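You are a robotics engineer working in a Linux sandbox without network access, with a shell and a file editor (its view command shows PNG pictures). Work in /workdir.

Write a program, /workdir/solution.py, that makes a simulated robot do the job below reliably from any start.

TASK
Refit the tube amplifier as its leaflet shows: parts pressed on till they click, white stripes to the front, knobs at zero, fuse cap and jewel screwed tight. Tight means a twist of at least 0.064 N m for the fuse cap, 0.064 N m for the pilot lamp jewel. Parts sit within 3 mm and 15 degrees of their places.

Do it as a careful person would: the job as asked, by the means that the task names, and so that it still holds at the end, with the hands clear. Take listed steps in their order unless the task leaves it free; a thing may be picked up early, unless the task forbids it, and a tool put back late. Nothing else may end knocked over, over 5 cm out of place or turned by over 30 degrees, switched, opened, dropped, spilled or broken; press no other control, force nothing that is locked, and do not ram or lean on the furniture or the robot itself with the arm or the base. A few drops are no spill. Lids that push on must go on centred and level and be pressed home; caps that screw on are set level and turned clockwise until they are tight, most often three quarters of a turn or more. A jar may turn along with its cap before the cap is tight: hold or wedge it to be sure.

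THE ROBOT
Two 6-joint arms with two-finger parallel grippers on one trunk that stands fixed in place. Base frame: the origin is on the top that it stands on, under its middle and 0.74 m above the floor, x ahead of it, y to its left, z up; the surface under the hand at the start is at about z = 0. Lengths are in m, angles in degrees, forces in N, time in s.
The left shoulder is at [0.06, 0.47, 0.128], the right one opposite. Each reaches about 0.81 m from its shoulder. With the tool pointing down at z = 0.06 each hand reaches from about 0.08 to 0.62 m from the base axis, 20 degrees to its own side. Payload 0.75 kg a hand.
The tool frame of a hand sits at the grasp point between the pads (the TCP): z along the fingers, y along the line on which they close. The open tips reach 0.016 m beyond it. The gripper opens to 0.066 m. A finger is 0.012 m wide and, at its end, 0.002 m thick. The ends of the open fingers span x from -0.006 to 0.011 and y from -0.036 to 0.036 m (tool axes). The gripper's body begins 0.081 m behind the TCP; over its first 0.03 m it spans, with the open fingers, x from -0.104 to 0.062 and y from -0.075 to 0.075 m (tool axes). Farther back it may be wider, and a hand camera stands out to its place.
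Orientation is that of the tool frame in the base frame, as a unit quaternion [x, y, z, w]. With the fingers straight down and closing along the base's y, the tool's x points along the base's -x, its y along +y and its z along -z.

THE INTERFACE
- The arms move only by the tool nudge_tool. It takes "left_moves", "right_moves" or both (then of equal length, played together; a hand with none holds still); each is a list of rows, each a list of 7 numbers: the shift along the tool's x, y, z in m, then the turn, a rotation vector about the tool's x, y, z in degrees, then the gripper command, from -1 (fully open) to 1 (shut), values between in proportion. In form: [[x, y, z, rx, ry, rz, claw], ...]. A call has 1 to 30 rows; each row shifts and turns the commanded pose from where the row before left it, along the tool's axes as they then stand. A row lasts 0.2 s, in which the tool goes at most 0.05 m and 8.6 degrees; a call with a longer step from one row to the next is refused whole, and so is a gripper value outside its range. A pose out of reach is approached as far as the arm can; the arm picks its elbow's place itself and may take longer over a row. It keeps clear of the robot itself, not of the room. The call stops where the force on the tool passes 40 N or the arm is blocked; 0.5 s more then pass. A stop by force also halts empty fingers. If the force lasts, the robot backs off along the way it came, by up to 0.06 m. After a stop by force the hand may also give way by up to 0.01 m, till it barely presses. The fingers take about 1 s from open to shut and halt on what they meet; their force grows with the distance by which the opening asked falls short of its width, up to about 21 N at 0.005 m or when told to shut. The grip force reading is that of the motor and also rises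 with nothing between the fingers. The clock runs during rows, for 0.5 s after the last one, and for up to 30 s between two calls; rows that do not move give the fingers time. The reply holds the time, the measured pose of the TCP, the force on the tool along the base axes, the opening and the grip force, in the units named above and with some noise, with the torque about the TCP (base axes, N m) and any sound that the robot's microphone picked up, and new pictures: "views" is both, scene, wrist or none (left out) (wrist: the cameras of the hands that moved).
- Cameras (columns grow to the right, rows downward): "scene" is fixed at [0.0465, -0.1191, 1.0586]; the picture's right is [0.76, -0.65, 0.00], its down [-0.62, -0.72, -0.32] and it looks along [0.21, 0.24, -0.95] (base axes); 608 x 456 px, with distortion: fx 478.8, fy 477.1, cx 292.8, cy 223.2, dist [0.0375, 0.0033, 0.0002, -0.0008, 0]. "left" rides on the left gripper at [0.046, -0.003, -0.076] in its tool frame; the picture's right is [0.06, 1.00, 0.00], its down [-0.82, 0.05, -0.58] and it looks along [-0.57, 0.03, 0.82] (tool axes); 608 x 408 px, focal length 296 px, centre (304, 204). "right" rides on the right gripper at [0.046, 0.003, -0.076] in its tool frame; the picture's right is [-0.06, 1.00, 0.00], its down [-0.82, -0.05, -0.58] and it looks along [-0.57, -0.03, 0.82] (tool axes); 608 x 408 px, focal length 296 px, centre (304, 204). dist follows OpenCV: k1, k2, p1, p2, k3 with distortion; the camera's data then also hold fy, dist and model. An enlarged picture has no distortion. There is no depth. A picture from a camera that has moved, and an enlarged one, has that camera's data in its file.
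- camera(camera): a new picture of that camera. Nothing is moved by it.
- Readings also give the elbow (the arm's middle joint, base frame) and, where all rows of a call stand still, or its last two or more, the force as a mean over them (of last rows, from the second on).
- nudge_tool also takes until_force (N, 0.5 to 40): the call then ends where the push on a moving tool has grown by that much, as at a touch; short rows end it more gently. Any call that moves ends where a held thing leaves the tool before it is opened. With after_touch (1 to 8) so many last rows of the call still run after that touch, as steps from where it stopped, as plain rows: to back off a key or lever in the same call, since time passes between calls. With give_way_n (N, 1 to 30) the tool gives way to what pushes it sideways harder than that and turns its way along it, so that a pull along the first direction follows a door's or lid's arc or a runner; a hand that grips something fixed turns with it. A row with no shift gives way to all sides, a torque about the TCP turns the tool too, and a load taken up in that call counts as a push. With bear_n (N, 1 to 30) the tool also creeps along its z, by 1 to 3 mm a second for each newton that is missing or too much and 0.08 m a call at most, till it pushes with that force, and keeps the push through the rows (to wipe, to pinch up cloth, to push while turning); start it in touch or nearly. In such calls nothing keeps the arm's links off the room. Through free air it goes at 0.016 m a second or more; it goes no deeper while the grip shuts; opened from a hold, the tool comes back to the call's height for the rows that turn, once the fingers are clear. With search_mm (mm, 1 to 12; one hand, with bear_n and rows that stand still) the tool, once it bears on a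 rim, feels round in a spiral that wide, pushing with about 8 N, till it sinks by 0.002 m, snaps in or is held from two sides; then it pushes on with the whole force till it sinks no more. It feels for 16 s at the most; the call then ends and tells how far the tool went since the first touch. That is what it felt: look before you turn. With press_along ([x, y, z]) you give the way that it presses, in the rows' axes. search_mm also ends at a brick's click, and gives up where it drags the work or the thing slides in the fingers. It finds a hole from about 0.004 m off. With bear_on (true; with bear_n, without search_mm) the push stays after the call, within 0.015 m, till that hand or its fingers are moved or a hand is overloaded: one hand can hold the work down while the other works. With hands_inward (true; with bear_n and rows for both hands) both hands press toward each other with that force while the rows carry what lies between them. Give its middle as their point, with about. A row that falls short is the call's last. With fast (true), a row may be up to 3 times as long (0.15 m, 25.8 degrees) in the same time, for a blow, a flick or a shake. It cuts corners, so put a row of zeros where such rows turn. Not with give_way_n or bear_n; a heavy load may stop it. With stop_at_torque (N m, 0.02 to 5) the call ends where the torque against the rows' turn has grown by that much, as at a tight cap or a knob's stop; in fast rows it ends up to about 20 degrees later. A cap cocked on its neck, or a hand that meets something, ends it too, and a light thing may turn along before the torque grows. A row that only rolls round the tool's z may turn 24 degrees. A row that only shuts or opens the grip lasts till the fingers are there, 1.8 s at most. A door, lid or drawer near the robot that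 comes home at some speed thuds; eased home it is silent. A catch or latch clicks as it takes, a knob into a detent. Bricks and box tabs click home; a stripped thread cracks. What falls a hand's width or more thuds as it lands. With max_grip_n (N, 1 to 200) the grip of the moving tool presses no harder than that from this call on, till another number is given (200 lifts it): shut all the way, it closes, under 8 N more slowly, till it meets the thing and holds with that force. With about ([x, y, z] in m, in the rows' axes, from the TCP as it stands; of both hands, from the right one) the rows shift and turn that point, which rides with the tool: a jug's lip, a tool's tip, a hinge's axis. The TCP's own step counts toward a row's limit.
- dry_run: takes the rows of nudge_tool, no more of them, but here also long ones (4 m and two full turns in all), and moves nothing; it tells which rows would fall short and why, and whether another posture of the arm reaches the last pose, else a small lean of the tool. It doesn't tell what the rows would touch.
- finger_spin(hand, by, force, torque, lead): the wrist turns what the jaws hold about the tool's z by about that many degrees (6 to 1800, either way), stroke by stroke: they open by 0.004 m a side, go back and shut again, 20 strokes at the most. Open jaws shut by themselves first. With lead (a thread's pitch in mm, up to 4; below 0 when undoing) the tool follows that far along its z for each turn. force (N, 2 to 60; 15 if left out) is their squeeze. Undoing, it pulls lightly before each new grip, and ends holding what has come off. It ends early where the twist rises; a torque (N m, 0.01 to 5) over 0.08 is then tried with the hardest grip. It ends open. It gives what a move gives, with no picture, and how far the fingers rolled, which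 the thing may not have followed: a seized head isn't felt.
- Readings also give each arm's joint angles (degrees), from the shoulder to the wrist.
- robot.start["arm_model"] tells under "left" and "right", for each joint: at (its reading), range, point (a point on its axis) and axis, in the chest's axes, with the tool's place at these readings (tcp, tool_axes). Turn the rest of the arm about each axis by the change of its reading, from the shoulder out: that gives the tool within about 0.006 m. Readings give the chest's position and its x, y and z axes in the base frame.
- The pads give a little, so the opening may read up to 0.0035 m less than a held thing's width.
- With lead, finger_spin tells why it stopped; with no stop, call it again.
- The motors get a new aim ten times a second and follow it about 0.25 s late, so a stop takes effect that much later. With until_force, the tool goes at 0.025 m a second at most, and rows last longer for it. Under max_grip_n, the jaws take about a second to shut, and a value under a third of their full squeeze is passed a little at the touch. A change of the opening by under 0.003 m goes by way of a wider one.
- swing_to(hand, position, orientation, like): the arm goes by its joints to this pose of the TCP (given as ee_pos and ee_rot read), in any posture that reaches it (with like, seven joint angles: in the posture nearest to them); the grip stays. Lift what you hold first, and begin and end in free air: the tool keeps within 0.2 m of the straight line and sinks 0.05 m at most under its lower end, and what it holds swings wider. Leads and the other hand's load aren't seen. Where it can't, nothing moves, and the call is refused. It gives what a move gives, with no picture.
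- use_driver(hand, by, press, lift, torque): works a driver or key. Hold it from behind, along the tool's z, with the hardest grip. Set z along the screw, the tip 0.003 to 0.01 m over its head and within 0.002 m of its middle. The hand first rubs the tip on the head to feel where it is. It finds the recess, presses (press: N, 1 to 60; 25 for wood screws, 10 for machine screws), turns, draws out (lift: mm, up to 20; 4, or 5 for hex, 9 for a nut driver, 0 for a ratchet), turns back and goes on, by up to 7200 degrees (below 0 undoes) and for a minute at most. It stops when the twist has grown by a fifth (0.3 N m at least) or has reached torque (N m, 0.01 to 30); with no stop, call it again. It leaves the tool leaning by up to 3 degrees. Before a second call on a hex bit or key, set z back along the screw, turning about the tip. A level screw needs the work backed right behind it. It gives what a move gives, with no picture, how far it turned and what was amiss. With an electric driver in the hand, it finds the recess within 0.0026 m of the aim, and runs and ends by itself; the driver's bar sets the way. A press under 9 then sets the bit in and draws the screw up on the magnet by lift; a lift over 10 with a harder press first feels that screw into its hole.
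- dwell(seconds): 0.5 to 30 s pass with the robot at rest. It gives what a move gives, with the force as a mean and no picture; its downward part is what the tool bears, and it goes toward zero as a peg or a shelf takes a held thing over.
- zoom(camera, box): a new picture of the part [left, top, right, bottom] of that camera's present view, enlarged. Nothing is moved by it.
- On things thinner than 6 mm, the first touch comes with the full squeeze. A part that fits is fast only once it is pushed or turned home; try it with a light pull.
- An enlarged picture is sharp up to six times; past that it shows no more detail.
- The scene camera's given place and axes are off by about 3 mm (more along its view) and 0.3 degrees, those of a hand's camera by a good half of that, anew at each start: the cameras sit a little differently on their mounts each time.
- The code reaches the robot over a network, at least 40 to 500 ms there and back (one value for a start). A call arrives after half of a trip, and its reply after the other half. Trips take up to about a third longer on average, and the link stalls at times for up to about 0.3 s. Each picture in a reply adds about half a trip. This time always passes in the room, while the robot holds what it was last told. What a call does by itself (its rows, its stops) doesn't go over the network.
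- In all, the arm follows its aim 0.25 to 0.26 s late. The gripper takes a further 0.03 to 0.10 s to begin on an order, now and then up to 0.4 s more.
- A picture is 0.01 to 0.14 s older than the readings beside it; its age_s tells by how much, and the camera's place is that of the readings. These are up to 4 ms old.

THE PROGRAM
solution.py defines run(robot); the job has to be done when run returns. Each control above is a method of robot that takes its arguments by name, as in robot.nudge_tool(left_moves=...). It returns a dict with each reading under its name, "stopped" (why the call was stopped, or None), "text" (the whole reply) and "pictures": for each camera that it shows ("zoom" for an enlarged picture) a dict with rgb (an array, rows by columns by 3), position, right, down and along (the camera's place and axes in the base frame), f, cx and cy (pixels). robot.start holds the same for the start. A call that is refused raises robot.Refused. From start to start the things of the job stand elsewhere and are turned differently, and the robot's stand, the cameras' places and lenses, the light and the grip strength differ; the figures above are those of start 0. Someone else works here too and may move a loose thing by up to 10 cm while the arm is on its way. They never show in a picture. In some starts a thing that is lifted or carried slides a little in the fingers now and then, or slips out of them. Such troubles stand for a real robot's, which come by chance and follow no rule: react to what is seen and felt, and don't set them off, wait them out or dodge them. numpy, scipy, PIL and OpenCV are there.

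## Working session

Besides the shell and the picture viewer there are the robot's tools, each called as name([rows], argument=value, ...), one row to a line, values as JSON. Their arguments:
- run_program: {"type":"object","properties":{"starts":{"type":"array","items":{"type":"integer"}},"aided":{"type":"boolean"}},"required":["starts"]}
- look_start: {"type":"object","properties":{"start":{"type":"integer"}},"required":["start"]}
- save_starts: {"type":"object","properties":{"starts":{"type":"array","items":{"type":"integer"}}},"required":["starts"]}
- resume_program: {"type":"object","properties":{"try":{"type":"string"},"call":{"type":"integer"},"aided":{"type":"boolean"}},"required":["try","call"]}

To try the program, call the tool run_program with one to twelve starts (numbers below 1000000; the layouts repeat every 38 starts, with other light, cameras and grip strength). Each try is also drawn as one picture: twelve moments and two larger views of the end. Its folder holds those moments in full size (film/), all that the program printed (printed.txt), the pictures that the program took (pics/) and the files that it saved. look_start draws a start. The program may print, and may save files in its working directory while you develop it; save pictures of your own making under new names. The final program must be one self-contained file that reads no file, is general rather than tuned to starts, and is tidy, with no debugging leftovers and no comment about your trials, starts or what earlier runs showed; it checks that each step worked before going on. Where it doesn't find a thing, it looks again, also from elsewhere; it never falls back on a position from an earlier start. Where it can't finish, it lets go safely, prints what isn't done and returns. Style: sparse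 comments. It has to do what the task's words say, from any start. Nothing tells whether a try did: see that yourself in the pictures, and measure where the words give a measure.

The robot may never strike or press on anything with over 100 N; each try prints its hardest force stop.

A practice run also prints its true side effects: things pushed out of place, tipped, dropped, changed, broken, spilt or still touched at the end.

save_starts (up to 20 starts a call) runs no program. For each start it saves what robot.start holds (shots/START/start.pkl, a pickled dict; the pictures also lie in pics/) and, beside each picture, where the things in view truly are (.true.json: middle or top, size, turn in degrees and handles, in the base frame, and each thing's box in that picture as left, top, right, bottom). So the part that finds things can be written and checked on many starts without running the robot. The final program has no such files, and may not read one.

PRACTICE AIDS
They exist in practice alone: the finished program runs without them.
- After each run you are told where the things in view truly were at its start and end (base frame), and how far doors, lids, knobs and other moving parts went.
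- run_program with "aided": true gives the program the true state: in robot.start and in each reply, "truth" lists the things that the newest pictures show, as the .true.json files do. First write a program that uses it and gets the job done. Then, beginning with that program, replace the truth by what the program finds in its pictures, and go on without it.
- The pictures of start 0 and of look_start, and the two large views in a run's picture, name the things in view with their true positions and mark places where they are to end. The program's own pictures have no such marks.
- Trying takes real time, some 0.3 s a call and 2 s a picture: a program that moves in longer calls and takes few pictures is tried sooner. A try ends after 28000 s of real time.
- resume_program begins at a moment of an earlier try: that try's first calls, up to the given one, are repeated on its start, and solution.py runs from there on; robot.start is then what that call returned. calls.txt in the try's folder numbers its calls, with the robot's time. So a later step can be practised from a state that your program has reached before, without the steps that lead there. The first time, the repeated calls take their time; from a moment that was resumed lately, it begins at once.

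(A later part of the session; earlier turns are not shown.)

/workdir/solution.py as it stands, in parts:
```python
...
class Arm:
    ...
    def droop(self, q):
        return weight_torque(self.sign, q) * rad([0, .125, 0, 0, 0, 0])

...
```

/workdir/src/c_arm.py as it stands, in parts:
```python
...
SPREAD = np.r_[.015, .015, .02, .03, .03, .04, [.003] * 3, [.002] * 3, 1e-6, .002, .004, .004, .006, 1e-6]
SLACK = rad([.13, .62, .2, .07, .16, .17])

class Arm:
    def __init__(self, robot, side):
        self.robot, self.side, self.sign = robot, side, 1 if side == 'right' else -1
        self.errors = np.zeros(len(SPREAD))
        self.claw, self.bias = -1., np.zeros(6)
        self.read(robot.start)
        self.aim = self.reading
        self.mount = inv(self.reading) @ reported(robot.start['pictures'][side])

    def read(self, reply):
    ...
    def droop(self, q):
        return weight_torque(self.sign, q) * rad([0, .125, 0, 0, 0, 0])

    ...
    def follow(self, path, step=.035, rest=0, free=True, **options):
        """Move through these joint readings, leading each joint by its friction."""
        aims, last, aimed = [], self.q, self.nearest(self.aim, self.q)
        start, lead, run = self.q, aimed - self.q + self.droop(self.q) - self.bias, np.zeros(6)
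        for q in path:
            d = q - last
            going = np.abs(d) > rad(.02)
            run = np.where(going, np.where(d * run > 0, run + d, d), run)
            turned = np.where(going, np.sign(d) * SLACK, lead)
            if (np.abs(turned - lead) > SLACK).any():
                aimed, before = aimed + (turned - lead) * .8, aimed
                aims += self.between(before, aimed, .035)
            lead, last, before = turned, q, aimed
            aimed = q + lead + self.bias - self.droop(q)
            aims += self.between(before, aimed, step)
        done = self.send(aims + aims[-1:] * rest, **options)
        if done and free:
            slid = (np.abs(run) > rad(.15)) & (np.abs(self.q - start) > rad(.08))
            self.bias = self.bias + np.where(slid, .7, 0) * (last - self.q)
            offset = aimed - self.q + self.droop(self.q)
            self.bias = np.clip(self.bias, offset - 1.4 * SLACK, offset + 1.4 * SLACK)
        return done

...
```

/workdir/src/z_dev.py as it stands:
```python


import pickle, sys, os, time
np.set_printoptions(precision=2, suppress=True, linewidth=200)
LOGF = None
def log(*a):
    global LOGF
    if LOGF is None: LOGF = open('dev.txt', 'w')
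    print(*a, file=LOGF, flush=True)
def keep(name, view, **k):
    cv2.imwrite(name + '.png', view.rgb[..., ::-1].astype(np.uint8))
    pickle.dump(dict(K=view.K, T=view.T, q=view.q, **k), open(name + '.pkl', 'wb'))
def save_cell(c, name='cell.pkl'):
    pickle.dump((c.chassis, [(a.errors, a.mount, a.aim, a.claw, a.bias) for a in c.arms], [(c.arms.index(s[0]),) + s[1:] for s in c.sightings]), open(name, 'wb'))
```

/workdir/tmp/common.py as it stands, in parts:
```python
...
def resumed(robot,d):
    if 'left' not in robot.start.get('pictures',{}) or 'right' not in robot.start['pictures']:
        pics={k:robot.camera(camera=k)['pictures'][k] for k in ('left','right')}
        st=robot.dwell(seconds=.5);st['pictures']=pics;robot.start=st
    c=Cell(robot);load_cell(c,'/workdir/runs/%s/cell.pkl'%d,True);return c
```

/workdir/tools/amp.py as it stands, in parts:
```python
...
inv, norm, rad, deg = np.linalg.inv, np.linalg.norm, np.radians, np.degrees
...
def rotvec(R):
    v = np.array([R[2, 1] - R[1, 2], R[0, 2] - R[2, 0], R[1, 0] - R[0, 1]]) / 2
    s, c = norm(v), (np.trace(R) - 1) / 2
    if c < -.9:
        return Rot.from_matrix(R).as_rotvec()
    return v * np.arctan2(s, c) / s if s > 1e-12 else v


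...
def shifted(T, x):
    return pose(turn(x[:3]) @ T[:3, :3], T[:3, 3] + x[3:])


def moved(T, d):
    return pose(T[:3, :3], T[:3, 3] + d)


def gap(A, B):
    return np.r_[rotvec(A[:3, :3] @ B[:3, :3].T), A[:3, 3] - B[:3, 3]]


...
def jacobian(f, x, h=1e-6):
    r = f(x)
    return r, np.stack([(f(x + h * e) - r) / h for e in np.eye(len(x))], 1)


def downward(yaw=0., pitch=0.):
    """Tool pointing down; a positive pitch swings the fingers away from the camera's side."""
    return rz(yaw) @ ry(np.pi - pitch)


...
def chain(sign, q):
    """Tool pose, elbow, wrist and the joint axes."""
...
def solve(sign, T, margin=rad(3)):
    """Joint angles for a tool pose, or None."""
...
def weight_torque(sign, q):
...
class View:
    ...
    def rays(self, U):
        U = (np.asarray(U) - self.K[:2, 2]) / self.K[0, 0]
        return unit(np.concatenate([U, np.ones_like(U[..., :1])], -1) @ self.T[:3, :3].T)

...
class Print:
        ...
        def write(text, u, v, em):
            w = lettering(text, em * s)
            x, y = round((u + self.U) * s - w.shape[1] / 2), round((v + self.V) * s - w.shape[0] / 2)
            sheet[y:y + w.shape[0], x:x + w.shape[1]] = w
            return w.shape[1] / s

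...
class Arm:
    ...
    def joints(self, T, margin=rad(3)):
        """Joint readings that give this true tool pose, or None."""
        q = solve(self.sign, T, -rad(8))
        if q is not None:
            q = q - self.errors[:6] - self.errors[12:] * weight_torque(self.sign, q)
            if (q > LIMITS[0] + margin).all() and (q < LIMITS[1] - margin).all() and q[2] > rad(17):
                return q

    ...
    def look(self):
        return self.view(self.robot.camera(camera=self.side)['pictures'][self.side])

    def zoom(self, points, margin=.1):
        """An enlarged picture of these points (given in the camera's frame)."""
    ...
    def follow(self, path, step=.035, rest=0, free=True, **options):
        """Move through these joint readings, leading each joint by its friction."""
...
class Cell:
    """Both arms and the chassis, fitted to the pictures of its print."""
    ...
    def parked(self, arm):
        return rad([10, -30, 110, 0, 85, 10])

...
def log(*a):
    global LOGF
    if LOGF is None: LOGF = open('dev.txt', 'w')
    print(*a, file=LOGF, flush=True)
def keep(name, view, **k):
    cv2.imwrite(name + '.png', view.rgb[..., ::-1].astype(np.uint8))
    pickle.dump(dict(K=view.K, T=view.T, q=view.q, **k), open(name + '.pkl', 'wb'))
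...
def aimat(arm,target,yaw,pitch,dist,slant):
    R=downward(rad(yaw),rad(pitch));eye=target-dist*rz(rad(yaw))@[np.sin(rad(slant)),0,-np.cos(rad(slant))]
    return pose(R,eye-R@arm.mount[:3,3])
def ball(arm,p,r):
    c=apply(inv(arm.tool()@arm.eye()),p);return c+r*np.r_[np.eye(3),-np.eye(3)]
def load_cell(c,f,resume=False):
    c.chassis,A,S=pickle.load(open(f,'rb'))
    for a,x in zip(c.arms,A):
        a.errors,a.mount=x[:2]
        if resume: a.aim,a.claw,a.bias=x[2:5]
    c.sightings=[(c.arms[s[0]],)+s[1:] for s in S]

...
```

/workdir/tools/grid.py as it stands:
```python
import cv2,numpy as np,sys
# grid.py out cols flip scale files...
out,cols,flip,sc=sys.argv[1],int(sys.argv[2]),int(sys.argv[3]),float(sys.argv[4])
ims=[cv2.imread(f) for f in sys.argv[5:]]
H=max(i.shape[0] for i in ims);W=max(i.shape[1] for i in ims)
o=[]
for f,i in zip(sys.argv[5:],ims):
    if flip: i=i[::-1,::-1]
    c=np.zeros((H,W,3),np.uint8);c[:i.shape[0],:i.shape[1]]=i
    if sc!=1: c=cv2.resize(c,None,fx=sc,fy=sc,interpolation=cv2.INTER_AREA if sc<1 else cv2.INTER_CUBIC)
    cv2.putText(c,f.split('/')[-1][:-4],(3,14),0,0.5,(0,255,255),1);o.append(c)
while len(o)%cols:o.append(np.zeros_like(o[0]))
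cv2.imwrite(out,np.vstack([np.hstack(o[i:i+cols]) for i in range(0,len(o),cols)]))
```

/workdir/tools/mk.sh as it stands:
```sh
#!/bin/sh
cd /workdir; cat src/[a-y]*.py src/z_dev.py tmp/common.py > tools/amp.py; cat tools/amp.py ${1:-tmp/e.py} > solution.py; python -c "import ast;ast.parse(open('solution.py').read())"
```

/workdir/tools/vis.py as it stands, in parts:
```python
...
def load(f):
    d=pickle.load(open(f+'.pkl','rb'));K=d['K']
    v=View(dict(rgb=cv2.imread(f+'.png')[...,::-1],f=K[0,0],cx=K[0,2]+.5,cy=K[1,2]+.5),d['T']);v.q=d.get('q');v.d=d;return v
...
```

```bash
cd /workdir && cat > tmp/fr.py <<'E'
import sys; sys.path.insert(0,'tools')
from amp import *
from scipy.optimize import least_squares
def near(sign,T,q):
    for _ in range(3):
        r,J=jacobian(lambda x:gap(chain(sign,x)[0],T),q);q=q-np.linalg.solve(J,r)
    return q
for st in (15,0):
  D=pickle.load(open(f'runs/013_start{st}/d.pkl','rb'))
  for sign in (-1,1):
    d=[x for x in D if x[1]==sign];T0=chain(sign,d[0][3])[0]
    Js=[jacobian(lambda x:gap(chain(sign,x)[0],chain(sign,e[3])[0]),e[3])[1] for e in d]
    tau=np.array([J.T@np.r_[e[5],e[4]] for J,e in zip(Js,d)])
    A=np.array([e[2] for e in d]);Q=np.array([e[3] for e in d]);W=np.array([weight_torque(sign,q) for q in Q])
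    def offs(E):
        T1=shifted(T0,E)@inv(T0)
        return np.array([e[2]-e[3]+np.linalg.solve(J,gap(T1@chain(sign,e[2])[0],chain(sign,e[2])[0])) for e,J in zip(d,Js)])
    def res(x):
        o=deg(offs(x[:6]));return (o-(x[6:12]*tau+x[12:18]*W))[1:].ravel()
    f=least_squares(res,np.zeros(18));x=f.x
    print(st,sign,'E',deg(x[:3]),x[3:6]*1000,'aim0 rot',deg(rotvec(shifted(T0,x[:6])[:3,:3]@downward().T)))
    print('  deg/Nm',x[6:12],'grav',x[12:].round(3),'res',f.fun.reshape(-1,6).std(0))
    o=deg(offs(x[:6]))-x[12:18]*W
    way=np.sign(np.diff(A,axis=0,prepend=A[:1]))
    for amp in (1.5,.5,.25):
        for step in (.002,.006,.02):
            k=[i for i,e in enumerate(d) if e[0]==(amp,step)]
            print('   ',amp,step,(o*way)[k].mean(0),(o*way)[k].std(0))
    k=[i for i,e in enumerate(d) if e[0][0]=='dwell'];k=np.array(k);print('    dwell move',(deg(Q[k]-Q[k-1])*way[k-1]).mean(0))
    for p in range(4):
        k=[i for i,e in enumerate(d) if e[0][0] in (.5,.25) and p*43<i<=(p+1)*43];print('    pose',p,(o*way)[k].mean(0),o[k].mean(0),W[k].mean(0))
E
python tmp/fr.py
```

```text
15 -1 E [ 0.04 -0.58  0.01] [ 1.47 -1.39  3.89] aim0 rot [ 0.31  0.13 -0.08]
  deg/Nm [-0.17 -0.86 -0.48 -0.27 -0.05 -2.76] grav [-17.01  -0.1   -0.18  -0.59  -0.59 -18.16] res [0.21 0.59 0.29 0.18 0.25 0.28]
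    1.5 0.002 [0.18 0.68 0.24 0.13 0.19 0.19] [0.1  0.22 0.25 0.13 0.21 0.18]
    1.5 0.006 [0.21 0.63 0.43 0.19 0.17 0.2 ] [0.1  0.22 0.17 0.09 0.1  0.17]
    1.5 0.02 [0.14 0.73 0.34 0.15 0.12 0.15] [0.14 0.28 0.27 0.16 0.19 0.21]
    0.5 0.002 [0.17 0.7  0.22 0.08 0.15 0.21] [0.11 0.25 0.3  0.16 0.22 0.16]
    0.5 0.006 [0.19 0.57 0.43 0.18 0.22 0.31] [0.1  0.2  0.22 0.11 0.15 0.11]
    0.5 0.02 [0.18 0.71 0.38 0.15 0.24 0.21] [0.1  0.3  0.28 0.09 0.15 0.09]
    0.25 0.002 [0.17 0.74 0.23 0.12 0.17 0.22] [0.1  0.24 0.3  0.06 0.21 0.16]
    0.25 0.006 [0.18 0.52 0.34 0.16 0.19 0.21] [0.1  0.23 0.26 0.11 0.17 0.19]
    0.25 0.02 [0.16 0.72 0.3  0.11 0.13 0.22] [0.14 0.27 0.33 0.12 0.25 0.22]
    dwell move [0.02 0.09 0.06 0.03 0.02 0.02]
    pose 0 [0.21 0.76 0.32 0.13 0.19 0.28] [ 0.02 -0.09 -0.19  0.    0.16  0.07] [ 0.    5.66  3.13  0.03  0.05 -0.  ]
    pose 1 [0.13 0.39 0.43 0.17 0.23 0.21] [-0.05  0.07  0.04  0.08  0.    0.03] [0.   2.46 3.08 0.02 0.06 0.  ]
    pose 2 [0.18 0.87 0.14 0.12 0.16 0.24] [-0.07 -0.15  0.15  0.01  0.03 -0.1 ] [0.   6.65 3.06 0.05 0.03 0.  ]
    pose 3 [0.18 0.63 0.38 0.12 0.16 0.19] [ 0.05 -0.17  0.11 -0.03 -0.08 -0.03] [ 0.    4.38  3.06 -0.02  0.06  0.  ]
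15 1 E [-0.25 -0.74 -0.06] [1.84 1.04 4.93] aim0 rot [-0.36  0.08  0.15]
  deg/Nm [-0.14 -1.01 -0.43 -0.09 -0.02 -2.38] grav [-46.41  -0.07  -0.17  -1.94  -0.72 -19.27] res [0.2  0.57 0.36 0.17 0.26 0.29]
    1.5 0.002 [0.17 0.72 0.27 0.05 0.17 0.13] [0.11 0.24 0.23 0.13 0.17 0.21]
    1.5 0.006 [0.12 0.55 0.41 0.15 0.19 0.23] [0.13 0.21 0.25 0.15 0.18 0.18]
    1.5 0.02 [0.16 0.69 0.37 0.15 0.13 0.25] [0.15 0.34 0.4  0.15 0.25 0.19]
    0.5 0.002 [0.17 0.75 0.27 0.03 0.16 0.16] [0.11 0.26 0.27 0.1  0.17 0.17]
    0.5 0.006 [0.13 0.59 0.42 0.07 0.25 0.3 ] [0.1  0.23 0.26 0.12 0.18 0.15]
    0.5 0.02 [0.21 0.66 0.31 0.15 0.09 0.18] [0.13 0.34 0.32 0.11 0.2  0.18]
    0.25 0.002 [0.14 0.74 0.2  0.1  0.17 0.18] [0.12 0.25 0.3  0.11 0.18 0.16]
    0.25 0.006 [0.17 0.6  0.37 0.12 0.23 0.3 ] [0.13 0.16 0.26 0.13 0.2  0.23]
    0.25 0.02 [0.15 0.65 0.3  0.14 0.08 0.22] [0.17 0.38 0.33 0.11 0.23 0.12]
    dwell move [0.01 0.06 0.07 0.01 0.03 0.03]
    pose 0 [0.19 0.7  0.27 0.13 0.17 0.22] [ 0.06 -0.18 -0.16 -0.01  0.06  0.17] [ 0.    5.65  3.13  0.03  0.05 -0.  ]
    pose 1 [0.13 0.43 0.45 0.1  0.2  0.23] [-0.04  0.05  0.05  0.04 -0.03  0.05] [ 0.    2.45  3.08  0.03  0.06 -0.  ]
    pose 2 [0.2  0.85 0.16 0.09 0.13 0.24] [-0.02 -0.31  0.11 -0.03 -0.03 -0.05] [0.   6.63 3.06 0.06 0.03 0.  ]
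    pose 3 [0.13 0.68 0.36 0.08 0.16 0.22] [ 0.02 -0.18  0.06  0.01  0.04 -0.04] [ 0.    4.38  3.06 -0.01  0.06 -0.  ]
0 -1 E [-0.3  -0.48  0.02] [ 0.26 -0.88  3.47] aim0 rot [ 0.05  0.13 -0.15]
  deg/Nm [ 0.02 -0.73 -0.49  0.07 -0.02 -2.19] grav [-23.88  -0.12  -0.17  -1.21  -0.7   -6.  ] res [0.19 0.59 0.34 0.17 0.27 0.26]
    1.5 0.002 [0.14 0.74 0.29 0.1  0.22 0.15] [0.13 0.18 0.24 0.12 0.12 0.19]
    1.5 0.006 [0.11 0.59 0.41 0.2  0.26 0.23] [0.15 0.18 0.21 0.12 0.13 0.18]
    1.5 0.02 [0.19 0.64 0.47 0.15 0.3  0.12] [0.09 0.28 0.39 0.11 0.24 0.18]
    0.5 0.002 [0.18 0.68 0.32 0.04 0.21 0.14] [0.11 0.18 0.24 0.12 0.19 0.18]
    0.5 0.006 [0.15 0.65 0.42 0.16 0.22 0.24] [0.14 0.15 0.17 0.12 0.12 0.15]
    0.5 0.02 [0.09 0.62 0.45 0.14 0.2  0.22] [0.12 0.26 0.31 0.11 0.15 0.16]
    0.25 0.002 [0.14 0.67 0.29 0.06 0.18 0.15] [0.1  0.18 0.27 0.1  0.18 0.13]
    0.25 0.006 [0.11 0.55 0.34 0.11 0.18 0.21] [0.13 0.19 0.18 0.15 0.13 0.22]
    0.25 0.02 [0.15 0.61 0.41 0.12 0.2  0.21] [0.12 0.23 0.31 0.1  0.2  0.18]
    dwell move [0.01 0.05 0.07 0.01 0.03 0.01]
    pose 0 [0.17 0.67 0.36 0.16 0.24 0.22] [ 0.03 -0.06 -0.11  0.03  0.05  0.13] [ 0.    5.65  3.13  0.02  0.05 -0.  ]
    pose 1 [0.11 0.46 0.44 0.09 0.16 0.14] [-0.08  0.06  0.06  0.07  0.   -0.  ] [0.   2.45 3.08 0.02 0.06 0.  ]
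    pose 2 [0.11 0.77 0.32 0.09 0.19 0.24] [ 0.   -0.12  0.13 -0.04  0.03 -0.  ] [0.   6.64 3.06 0.05 0.03 0.  ]
    pose 3 [0.16 0.62 0.35 0.09 0.19 0.19] [ 0.08 -0.11  0.07 -0.03 -0.    0.09] [ 0.    4.37  3.07 -0.02  0.06  0.  ]
0 1 E [ 0.82 -0.37 -0.04] [ 0.21 -0.62  7.14] aim0 rot [0.02 0.13 0.2 ]
  deg/Nm [-0.23 -0.84 -0.53 -0.33  0.12 -1.86] grav [-4.69 -0.11 -0.13 -2.02 -1.43 -2.06] res [0.18 0.64 0.28 0.19 0.22 0.22]
    1.5 0.002 [0.15 0.72 0.27 0.15 0.15 0.08] [0.09 0.25 0.35 0.13 0.22 0.1 ]
    1.5 0.006 [0.13 0.68 0.37 0.18 0.12 0.2 ] [0.12 0.2  0.2  0.1  0.17 0.1 ]
    1.5 0.02 [0.14 0.75 0.34 0.12 0.06 0.15] [0.15 0.29 0.32 0.14 0.25 0.16]
    0.5 0.002 [0.12 0.78 0.26 0.03 0.14 0.13] [0.12 0.19 0.3  0.16 0.16 0.15]
    0.5 0.006 [0.11 0.66 0.4  0.23 0.19 0.18] [0.13 0.17 0.17 0.11 0.19 0.19]
    0.5 0.02 [0.18 0.72 0.31 0.07 0.07 0.14] [0.08 0.28 0.25 0.11 0.15 0.2 ]
    0.25 0.002 [0.14 0.71 0.24 0.07 0.13 0.16] [0.1  0.23 0.26 0.15 0.14 0.11]
    0.25 0.006 [0.12 0.66 0.38 0.23 0.13 0.19] [0.11 0.24 0.18 0.16 0.15 0.15]
    0.25 0.02 [0.18 0.73 0.34 0.15 0.11 0.16] [0.11 0.22 0.32 0.11 0.19 0.16]
    dwell move [0.02 0.05 0.06 0.02 0.02 0.01]
    pose 0 [0.16 0.77 0.3  0.19 0.09 0.14] [ 0.   -0.13 -0.11  0.03  0.03  0.11] [ 0.    5.61  3.13  0.02  0.05 -0.  ]
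    pose 1 [0.14 0.48 0.42 0.12 0.17 0.16] [-0.03  0.08  0.01  0.05  0.02  0.03] [0.   2.4  3.09 0.02 0.07 0.  ]
    pose 2 [0.14 0.89 0.24 0.1  0.18 0.2 ] [-0.02 -0.11  0.12 -0.03  0.02 -0.08] [0.   6.58 3.07 0.05 0.03 0.  ]
    pose 3 [0.14 0.69 0.32 0.12 0.08 0.14] [ 0.04 -0.12  0.05  0.02  0.01  0.04] [ 0.    4.32  3.08 -0.02  0.07  0.  ]
```

```bash
cd /workdir && cat > tmp/k.py <<'E'
import sys; sys.path.insert(0,'tools')
from amp import *
D=pickle.load(open('runs/012_start15/d.pkl','rb'))
for tag,s,q,aim,F,M,w in D[-8:]:
    J=jacobian(lambda x:gap(chain(s,x)[0],chain(s,q)[0]),q)[1]
    print(tag,deg(aim-q),J.T@np.r_[M,F],M)
E
python tmp/k.py
```

```text
z-18 [ 0.06 -0.57  0.74  0.59 -0.57 -0.27] [-0.43 -0.08 -0.73 -0.15 -0.47  0.  ] [0.02 0.06 0.  ]
z-21 [ 0.04 -0.5   0.75  0.58 -0.6  -0.29] [-0.34 -0.25 -0.32 -0.24 -0.07 -0.02] [ 0.1  -0.01 -0.02]
z-24 [ 0.07 -0.39  0.98  0.59 -0.81 -0.3 ] [-0.5  -0.27 -0.28 -0.21  0.02  0.01] [0.09 0.09 0.01]
z-27 [ 0.07 -0.3   1.1   0.62 -0.94 -0.32] [-0.44 -1.63 -0.91 -0.25  0.27 -0.02] [ 0.19  0.11 -0.02]
z-30 [ 0.17 -0.17  1.37  0.62 -0.97 -0.3 ] [-0.4  -3.66 -2.67 -0.11 -0.05  0.03] [0.15 0.18 0.02]
z-34 [ 0.17  0.09  1.56  0.65 -1.21 -0.37] [-0.47 -6.07 -3.54 -0.12  0.49  0.07] [0.2  0.19 0.06]
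z-38 [ 0.18  0.46  1.6   0.63 -1.29 -0.38] [-0.57 -7.15 -3.6  -0.24  0.97  0.02] [0.26 0.17 0.02]
open [ 0.01 -0.2   0.92  0.62 -0.51 -0.39] [-0.11 -0.42 -0.59 -0.05 -0.19 -0.01] [ 0.05  0.05 -0.01]
```

```bash
cd /workdir
python - <<'E'
import cv2,numpy as np,glob
for name,r in (('a',range(0,20)),('b',range(20,38))):
    o=[]
    for s in r:
        i=cv2.imread(glob.glob(f'shots/{s}/pics/*scene.png')[0]);i=cv2.resize(i,(456,342),interpolation=cv2.INTER_AREA);cv2.putText(i,str(s),(3,20),0,.7,(0,255,255),2);o.append(i)
    while len(o)%5:o.append(o[0]*0)
    cv2.imwrite(f'tmp/{name}.png',np.vstack([np.hstack(o[i:i+5]) for i in range(0,len(o),5)]))
E
```

```text
(no output)
```

View /workdir/tmp/a.png

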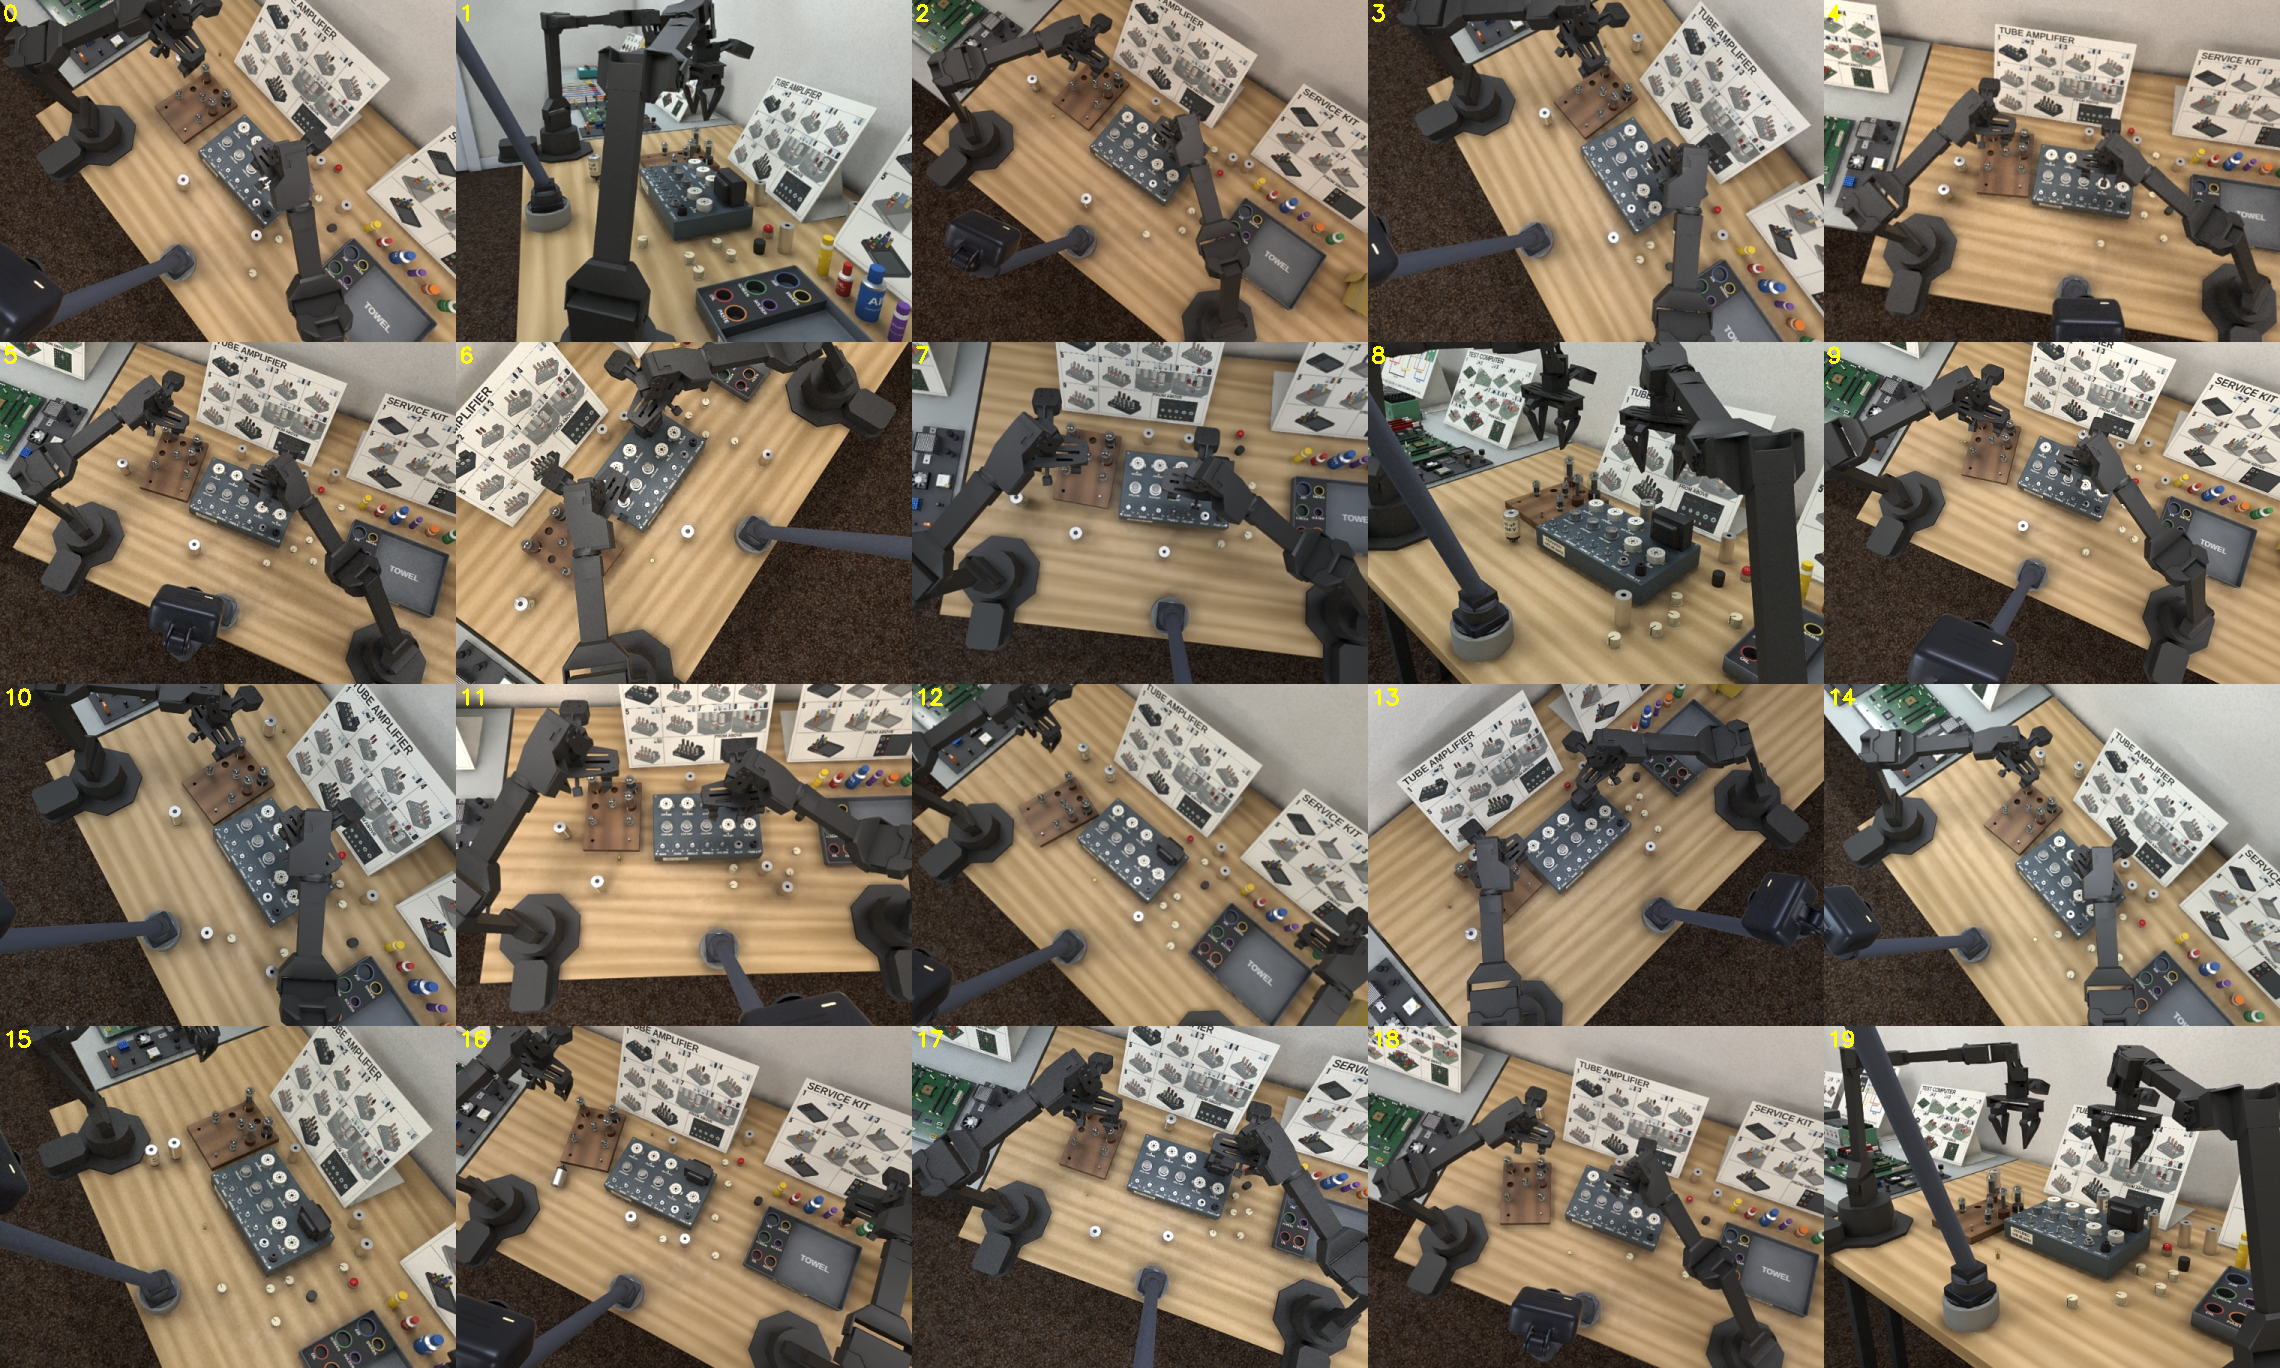

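View /workdir/tmp/b.png

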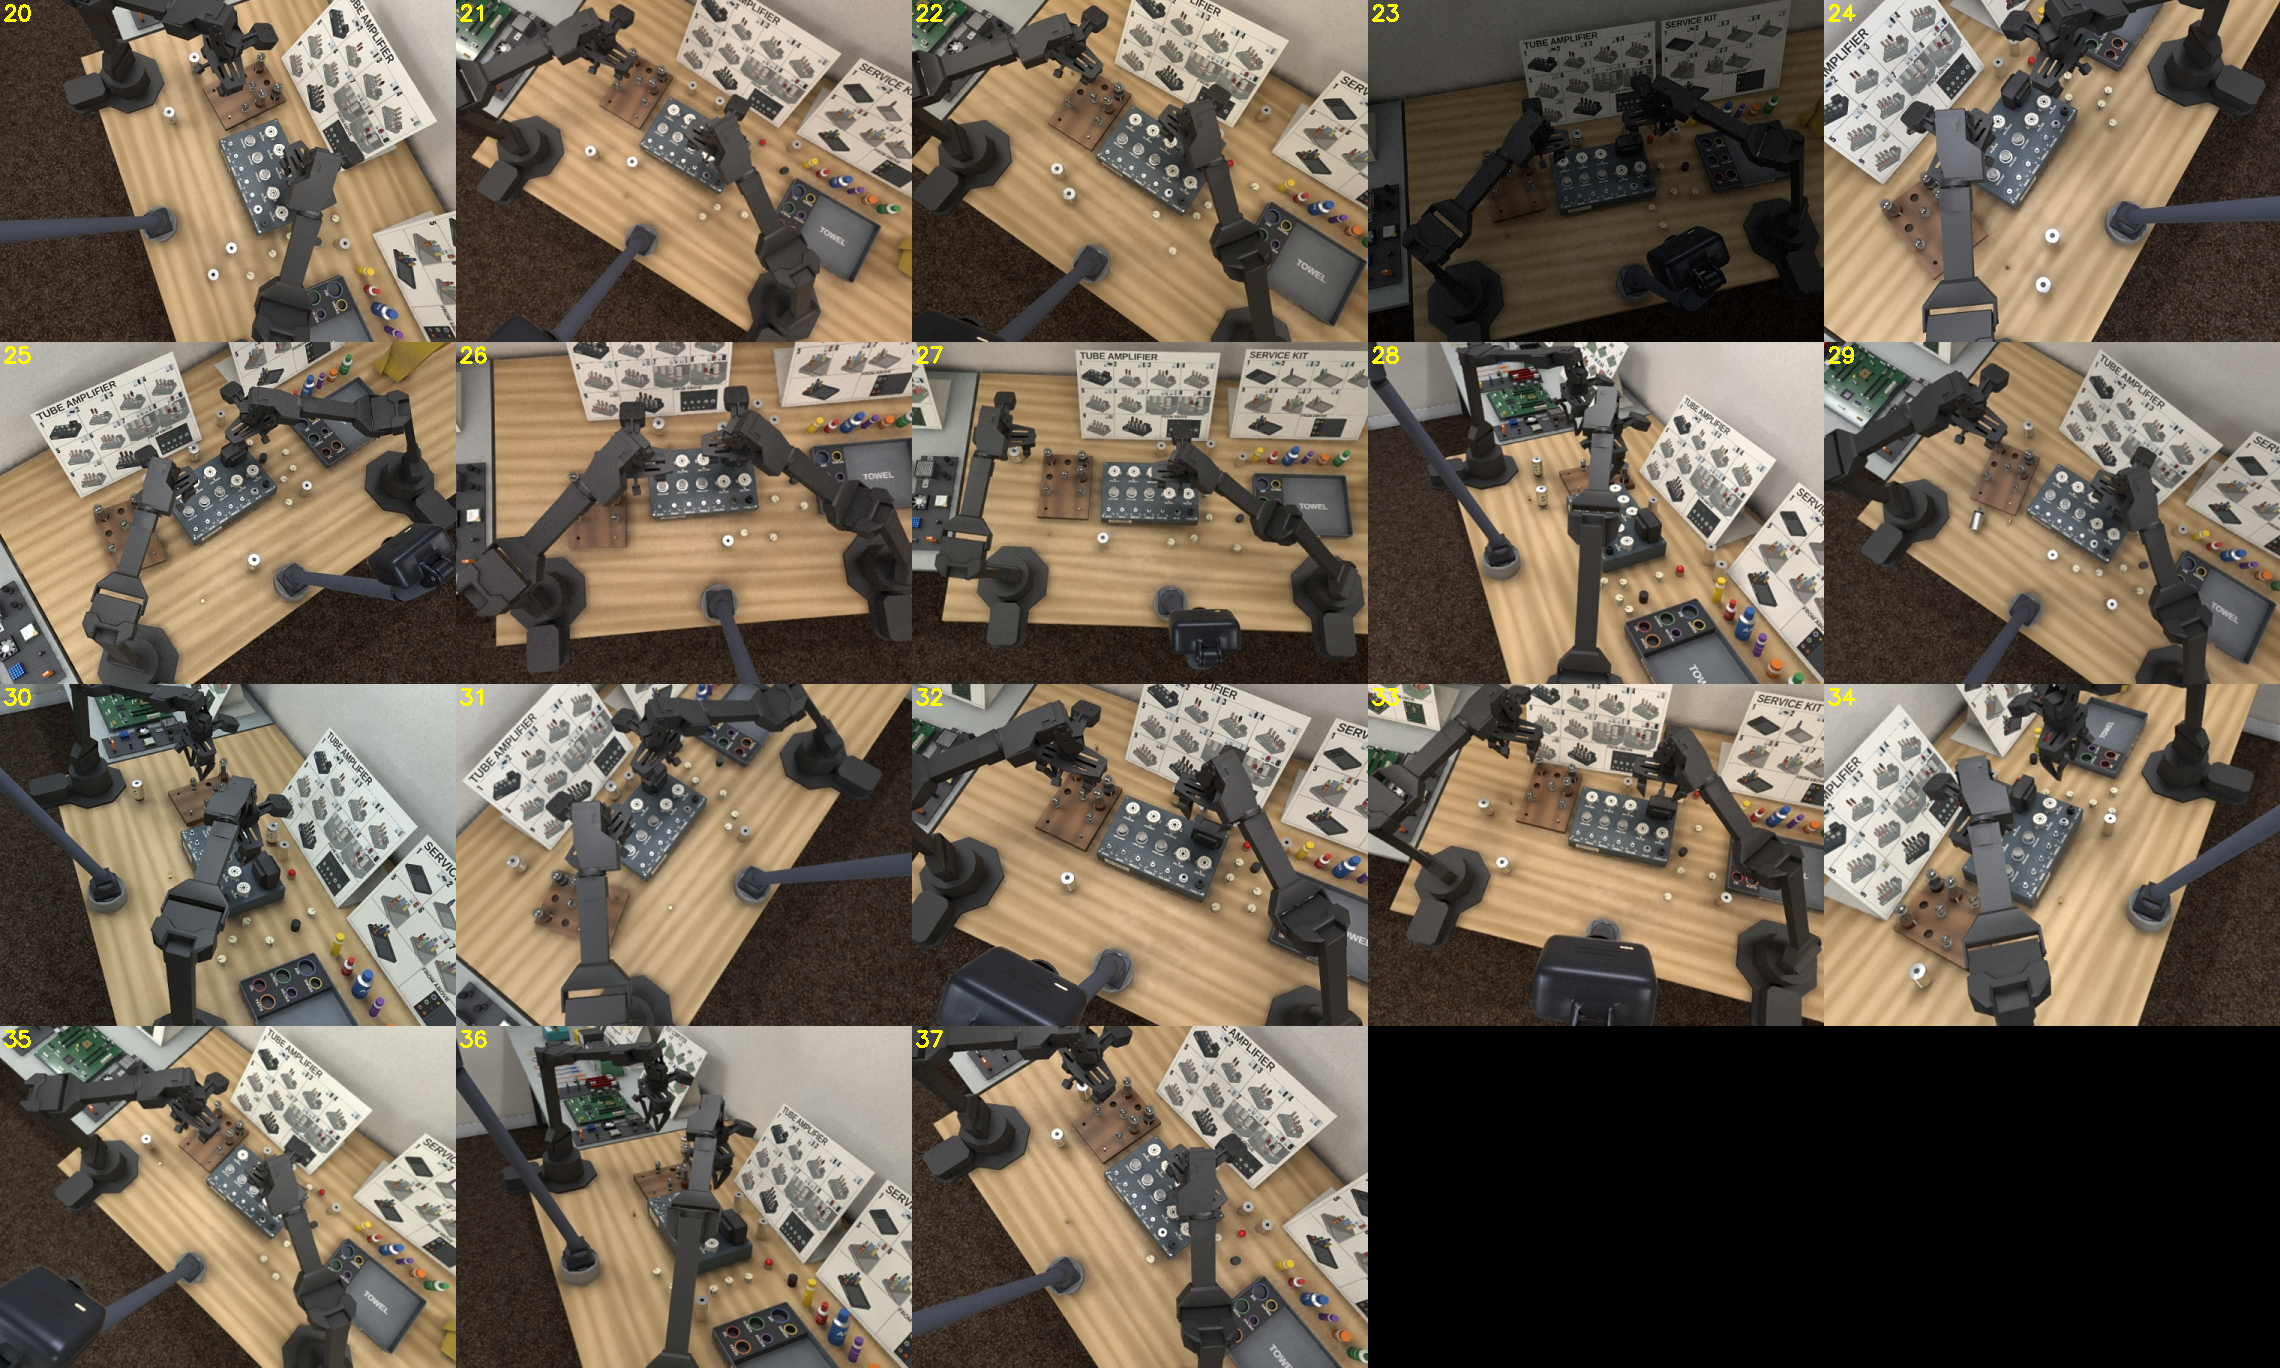

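```bash
cd /workdir && python - <<'E'
s=open('src/c_arm.py').read()
s=s.replace("SLACK = rad([.13, .62, .2, .07, .16, .17])","""GIVE = rad([.5, .112, .17, 1., .55, 2.4])
SLACK, LOADED_SLACK = rad([.15, .18, .33, .12, .17, .19]), rad([0, .095, 0, 0, 0, 0])""")
s=s.replace("        return weight_torque(self.sign, q) * rad([0, .125, 0, 0, 0, 0])","""        return weight_torque(self.sign, q) * GIVE

    def slack(self, q):
        return SLACK + LOADED_SLACK * np.abs(weight_torque(self.sign, q))""")
s=s.replace("        self.aim = self.reading\n        self.mount","        self.aim = chain(self.sign, self.q - self.droop(self.q))[0]\n        self.mount")
s=s.replace("np.sign(d) * SLACK, lead)\n            if (np.abs(turned - lead) > SLACK).any()","np.sign(d) * self.slack(q), lead)\n            if (np.abs(turned - lead) > self.slack(q)).any()")
s=s.replace("offset - 1.4 * SLACK, offset + 1.4 * SLACK","offset - 1.5 * self.slack(last), offset + 1.5 * self.slack(last)")
s=s.replace("np.where(slid, .7, 0)","np.where(slid, .3, 0)")
open('src/c_arm.py','w').write(s)
E
tools/mk.sh; python - <<'E'
import sys; sys.path.insert(0,'/workdir/tools')
from vis import *
def hit(n,u,z=0):
    v=load('runs/009_start15/'+n);d=v.rays(np.array([607-u[0],407-u[1]],float));return v.T[:3,3]+d*(z-v.T[2,3])/d[2]
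print(hit('cap2',(91,50))*1000,hit('bulb',(580,300))*1000,hit('jew',(384,255))*1000,hit('jew',(258,220))*1000,hit('fcap',(262,285))*1000)
E
```

```text
[170.75 103.36   0.  ] [171.65 102.76   0.  ] [ 427.42 -188.57    0.  ] [ 430.16 -143.99    0.  ] [ 321.04 -169.09    0.  ]
```

```bash
cd /workdir && cat > tmp/e.py <<'E'
def run(robot):
    c=Cell(robot);load_cell(c,'/workdir/runs/008_start15/cell.pkl');L,R=c.arms
    for a in c.arms:a.follow([c.parked(a)])
    def shot(arm,tag,p,r,yaw,pitch=35,dist=.2,slant=62,more=()):
        p=np.array(p);T=aimat(arm,p,yaw,pitch,dist,slant);q=arm.joints(T);log(tag,T[:3,3],q)
        if q is None: return
        up=arm.joints(moved(T,[0,0,max(0,.2-T[2,3])]))
        if up is None: return
        arm.follow([up,q],rest=4);keep(tag,arm.zoom(ball(arm,p,r)),p=p)
        for t,p2,r2 in more: keep(t+'_'+tag,arm.zoom(ball(arm,np.array(p2),r2)),p=np.array(p2))
        keep('w_'+tag,arm.look(),p=p)
        arm.follow([up])
    pw,pw2,rc,p1,p2,p3,fu=[.458,.387,.06],[.404,.281,.06],[.458,.281,.055],[.35,.387,.045],[.404,.334,.045],[.35,.281,.045],[.296,.281,.027]
    shot(L,'pow0',pw,.055,-55,25,.24,48)
    shot(L,'pow1',pw,.055,10,25,.22,45)
    shot(L,'pow2',pw,.055,-20,0,.24,22,[('rec',rc,.05),('pre',p1,.035),('pre2',p2,.035),('pw2',pw2,.055)])
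    shot(L,'rec0',rc,.05,-95,20,.24,45,[('pw2',pw2,.055)])
    shot(L,'rec1',rc,.05,15,20,.25,42,[('pw2',pw2,.055),('fuse',fu,.016)])
    shot(L,'rec2',pw2,.055,60,10,.25,38,[('rec',rc,.05),('pre',p3,.035),('fuse',fu,.016)])
    shot(L,'pre0',p1,.035,-70,25,.2,50,[('fuse',fu,.016)])
    shot(L,'pre1',p1,.035,-10,45,.19,68,[('fuse',fu,.016)])
    shot(L,'fuse0',fu,.016,20,20,.17,45,[('pre',p3,.035)])
    shot(L,'cap0',[.201,.341,.04],.045,-120,25,.22,50)
    shot(L,'cap1',[.201,.341,.04],.045,-60,-5,.24,20)
    for i,(yaw,pitch,sl) in enumerate([(-80,40,62),(-20,20,45),(-130,10,35)]): shot(L,'bulb%d'%i,[.171,.103,.014],.016,yaw,pitch,.17,sl)
    L.follow([c.parked(L)])
    for i,(yaw,pitch,sl) in enumerate([(10,35,60),(75,25,48),(50,0,22)]):
        shot(R,'jew%d'%i,[.429,-.188,.015],.018,yaw,pitch,.18,sl,[('knob',[.428,-.145,.01],.014),('shield',[.49,-.131,.032],.038)])
    for i,(yaw,pitch,sl) in enumerate([(20,40,62),(100,20,45),(60,0,22)]):
        shot(R,'fcap%d'%i,[.32,-.17,.014],.018,yaw,pitch,.18,sl,[('knob',[.292,-.113,.01],.014)])
    R.follow([c.parked(R)])
    for a,p,yaw in[(L,[.6,.3,.1],-20),(L,[.6,.15,.1],-40),(R,[.6,0,.1],40),(R,[.6,-.3,.05],10)]:
        a.follow([a.joints(aimat(a,np.array(p),yaw,30,.4,60))],rest=3);keep('leaf%s%d'%(a.side,yaw),a.look());a.follow([c.parked(a)])
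E
tools/mk.sh
```

```text
(no output)
```

run_program(starts=[15])

```text
start 15: the program ran to its end; ended at 153 s after 116 calls; force stops 0; side effects: none; picture: runs/014_start15/film.png
truly, at the start (base frame, m): cartridge fuse middle [0.295, 0.277, 0.02], turned 90.0 degrees; power tube middle [0.457, 0.383, 0.057], turned -70.0 degrees; power tube middle [0.403, 0.277, 0.057], turned -125.0 degrees; rectifier tube middle [0.457, 0.277, 0.052], turned -40.0 degrees; filter capacitor middle [0.2, 0.337, 0.038], turned -40.0 degrees; filter capacitor middle [0.137, 0.345, 0.038], turned -157.0 degrees; preamp tube middle [0.403, 0.33, 0.042], turned -90.0 degrees; tube shield middle [0.489, -0.135, 0.032], turned -67.0 degrees; preamp tube middle [0.349, 0.383, 0.042], turned -50.0 degrees; tube shield middle [0.485, 0.179, 0.032], turned -162.0 degrees; preamp tube middle [0.349, 0.277, 0.042], turned -10.0 degrees; tube shield middle [0.518, -0.063, 0.032], turned -58.0 degrees; amplifier knob middle [0.137, -0.058, 0.01], turned -145.0 degrees; amplifier knob middle [0.239, -0.114, 0.01], turned -75.0 degrees; amplifier knob middle [0.29, -0.117, 0.01], turned -92.0 degrees; amplifier knob middle [0.211, -0.186, 0.01], turned -119.0 degrees
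truly, at the end (base frame, m): power tube middle [0.457, 0.383, 0.057], turned -70.0 degrees; power tube middle [0.403, 0.277, 0.057], turned -125.0 degrees; rectifier tube middle [0.457, 0.277, 0.052], turned -40.0 degrees; filter capacitor middle [0.2, 0.337, 0.038], turned -40.0 degrees; filter capacitor middle [0.137, 0.345, 0.038], turned -157.0 degrees; preamp tube middle [0.403, 0.33, 0.042], turned -90.0 degrees; tube shield middle [0.489, -0.135, 0.032], turned -67.0 degrees; preamp tube middle [0.349, 0.383, 0.042], turned -50.0 degrees; tube shield middle [0.485, 0.179, 0.032], turned -162.0 degrees; preamp tube middle [0.349, 0.277, 0.042], turned -10.0 degrees; tube shield middle [0.518, -0.063, 0.032], turned -58.0 degrees; amplifier knob middle [0.137, -0.058, 0.01], turned -145.0 degrees; amplifier knob middle [0.239, -0.114, 0.01], turned -75.0 degrees; amplifier knob middle [0.29, -0.117, 0.01], turned -92.0 degrees; amplifier knob middle [0.211, -0.186, 0.01], turned -119.0 degrees; amplifier knob middle [0.425, -0.15, 0.01], turned -94.0 degrees
```

```bash
cd /workdir && R=runs/014_start15 && grep None $R/dev.txt; ls $R/*.png | grep -v 'w_\|film' | xargs -n1 basename | tr '\n' ' '; python tools/grid.py tmp/a.png 4 1 .8 $R/bulb?.png $R/fuse0.png $R/jew?.png $R/fuse_pre1.png $R/fcap?.png $R/knob_fcap0.png $R/knob_jew?.png $R/shield_jew2.png
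```

```text
bulb0 [0.16 0.17 0.06] None
bulb1.png bulb2.png cap0.png cap1.png fcap0.png fcap1.png fcap2.png fuse0.png fuse_pre0.png fuse_pre1.png fuse_rec1.png fuse_rec2.png jew0.png jew1.png jew2.png knob_fcap0.png knob_fcap1.png knob_fcap2.png knob_jew0.png knob_jew1.png knob_jew2.png leafleft-20.png leafleft-40.png leafright10.png leafright40.png pow0.png pow1.png pow2.png pre0.png pre1.png pre2_pow2.png pre_fuse0.png pre_pow2.png pre_rec2.png pw2_pow2.png pw2_rec0.png pw2_rec1.png rec0.png rec1.png rec2.png rec_pow2.png rec_rec2.png shield_jew0.png shield_jew1.png shield_jew2.png 
```

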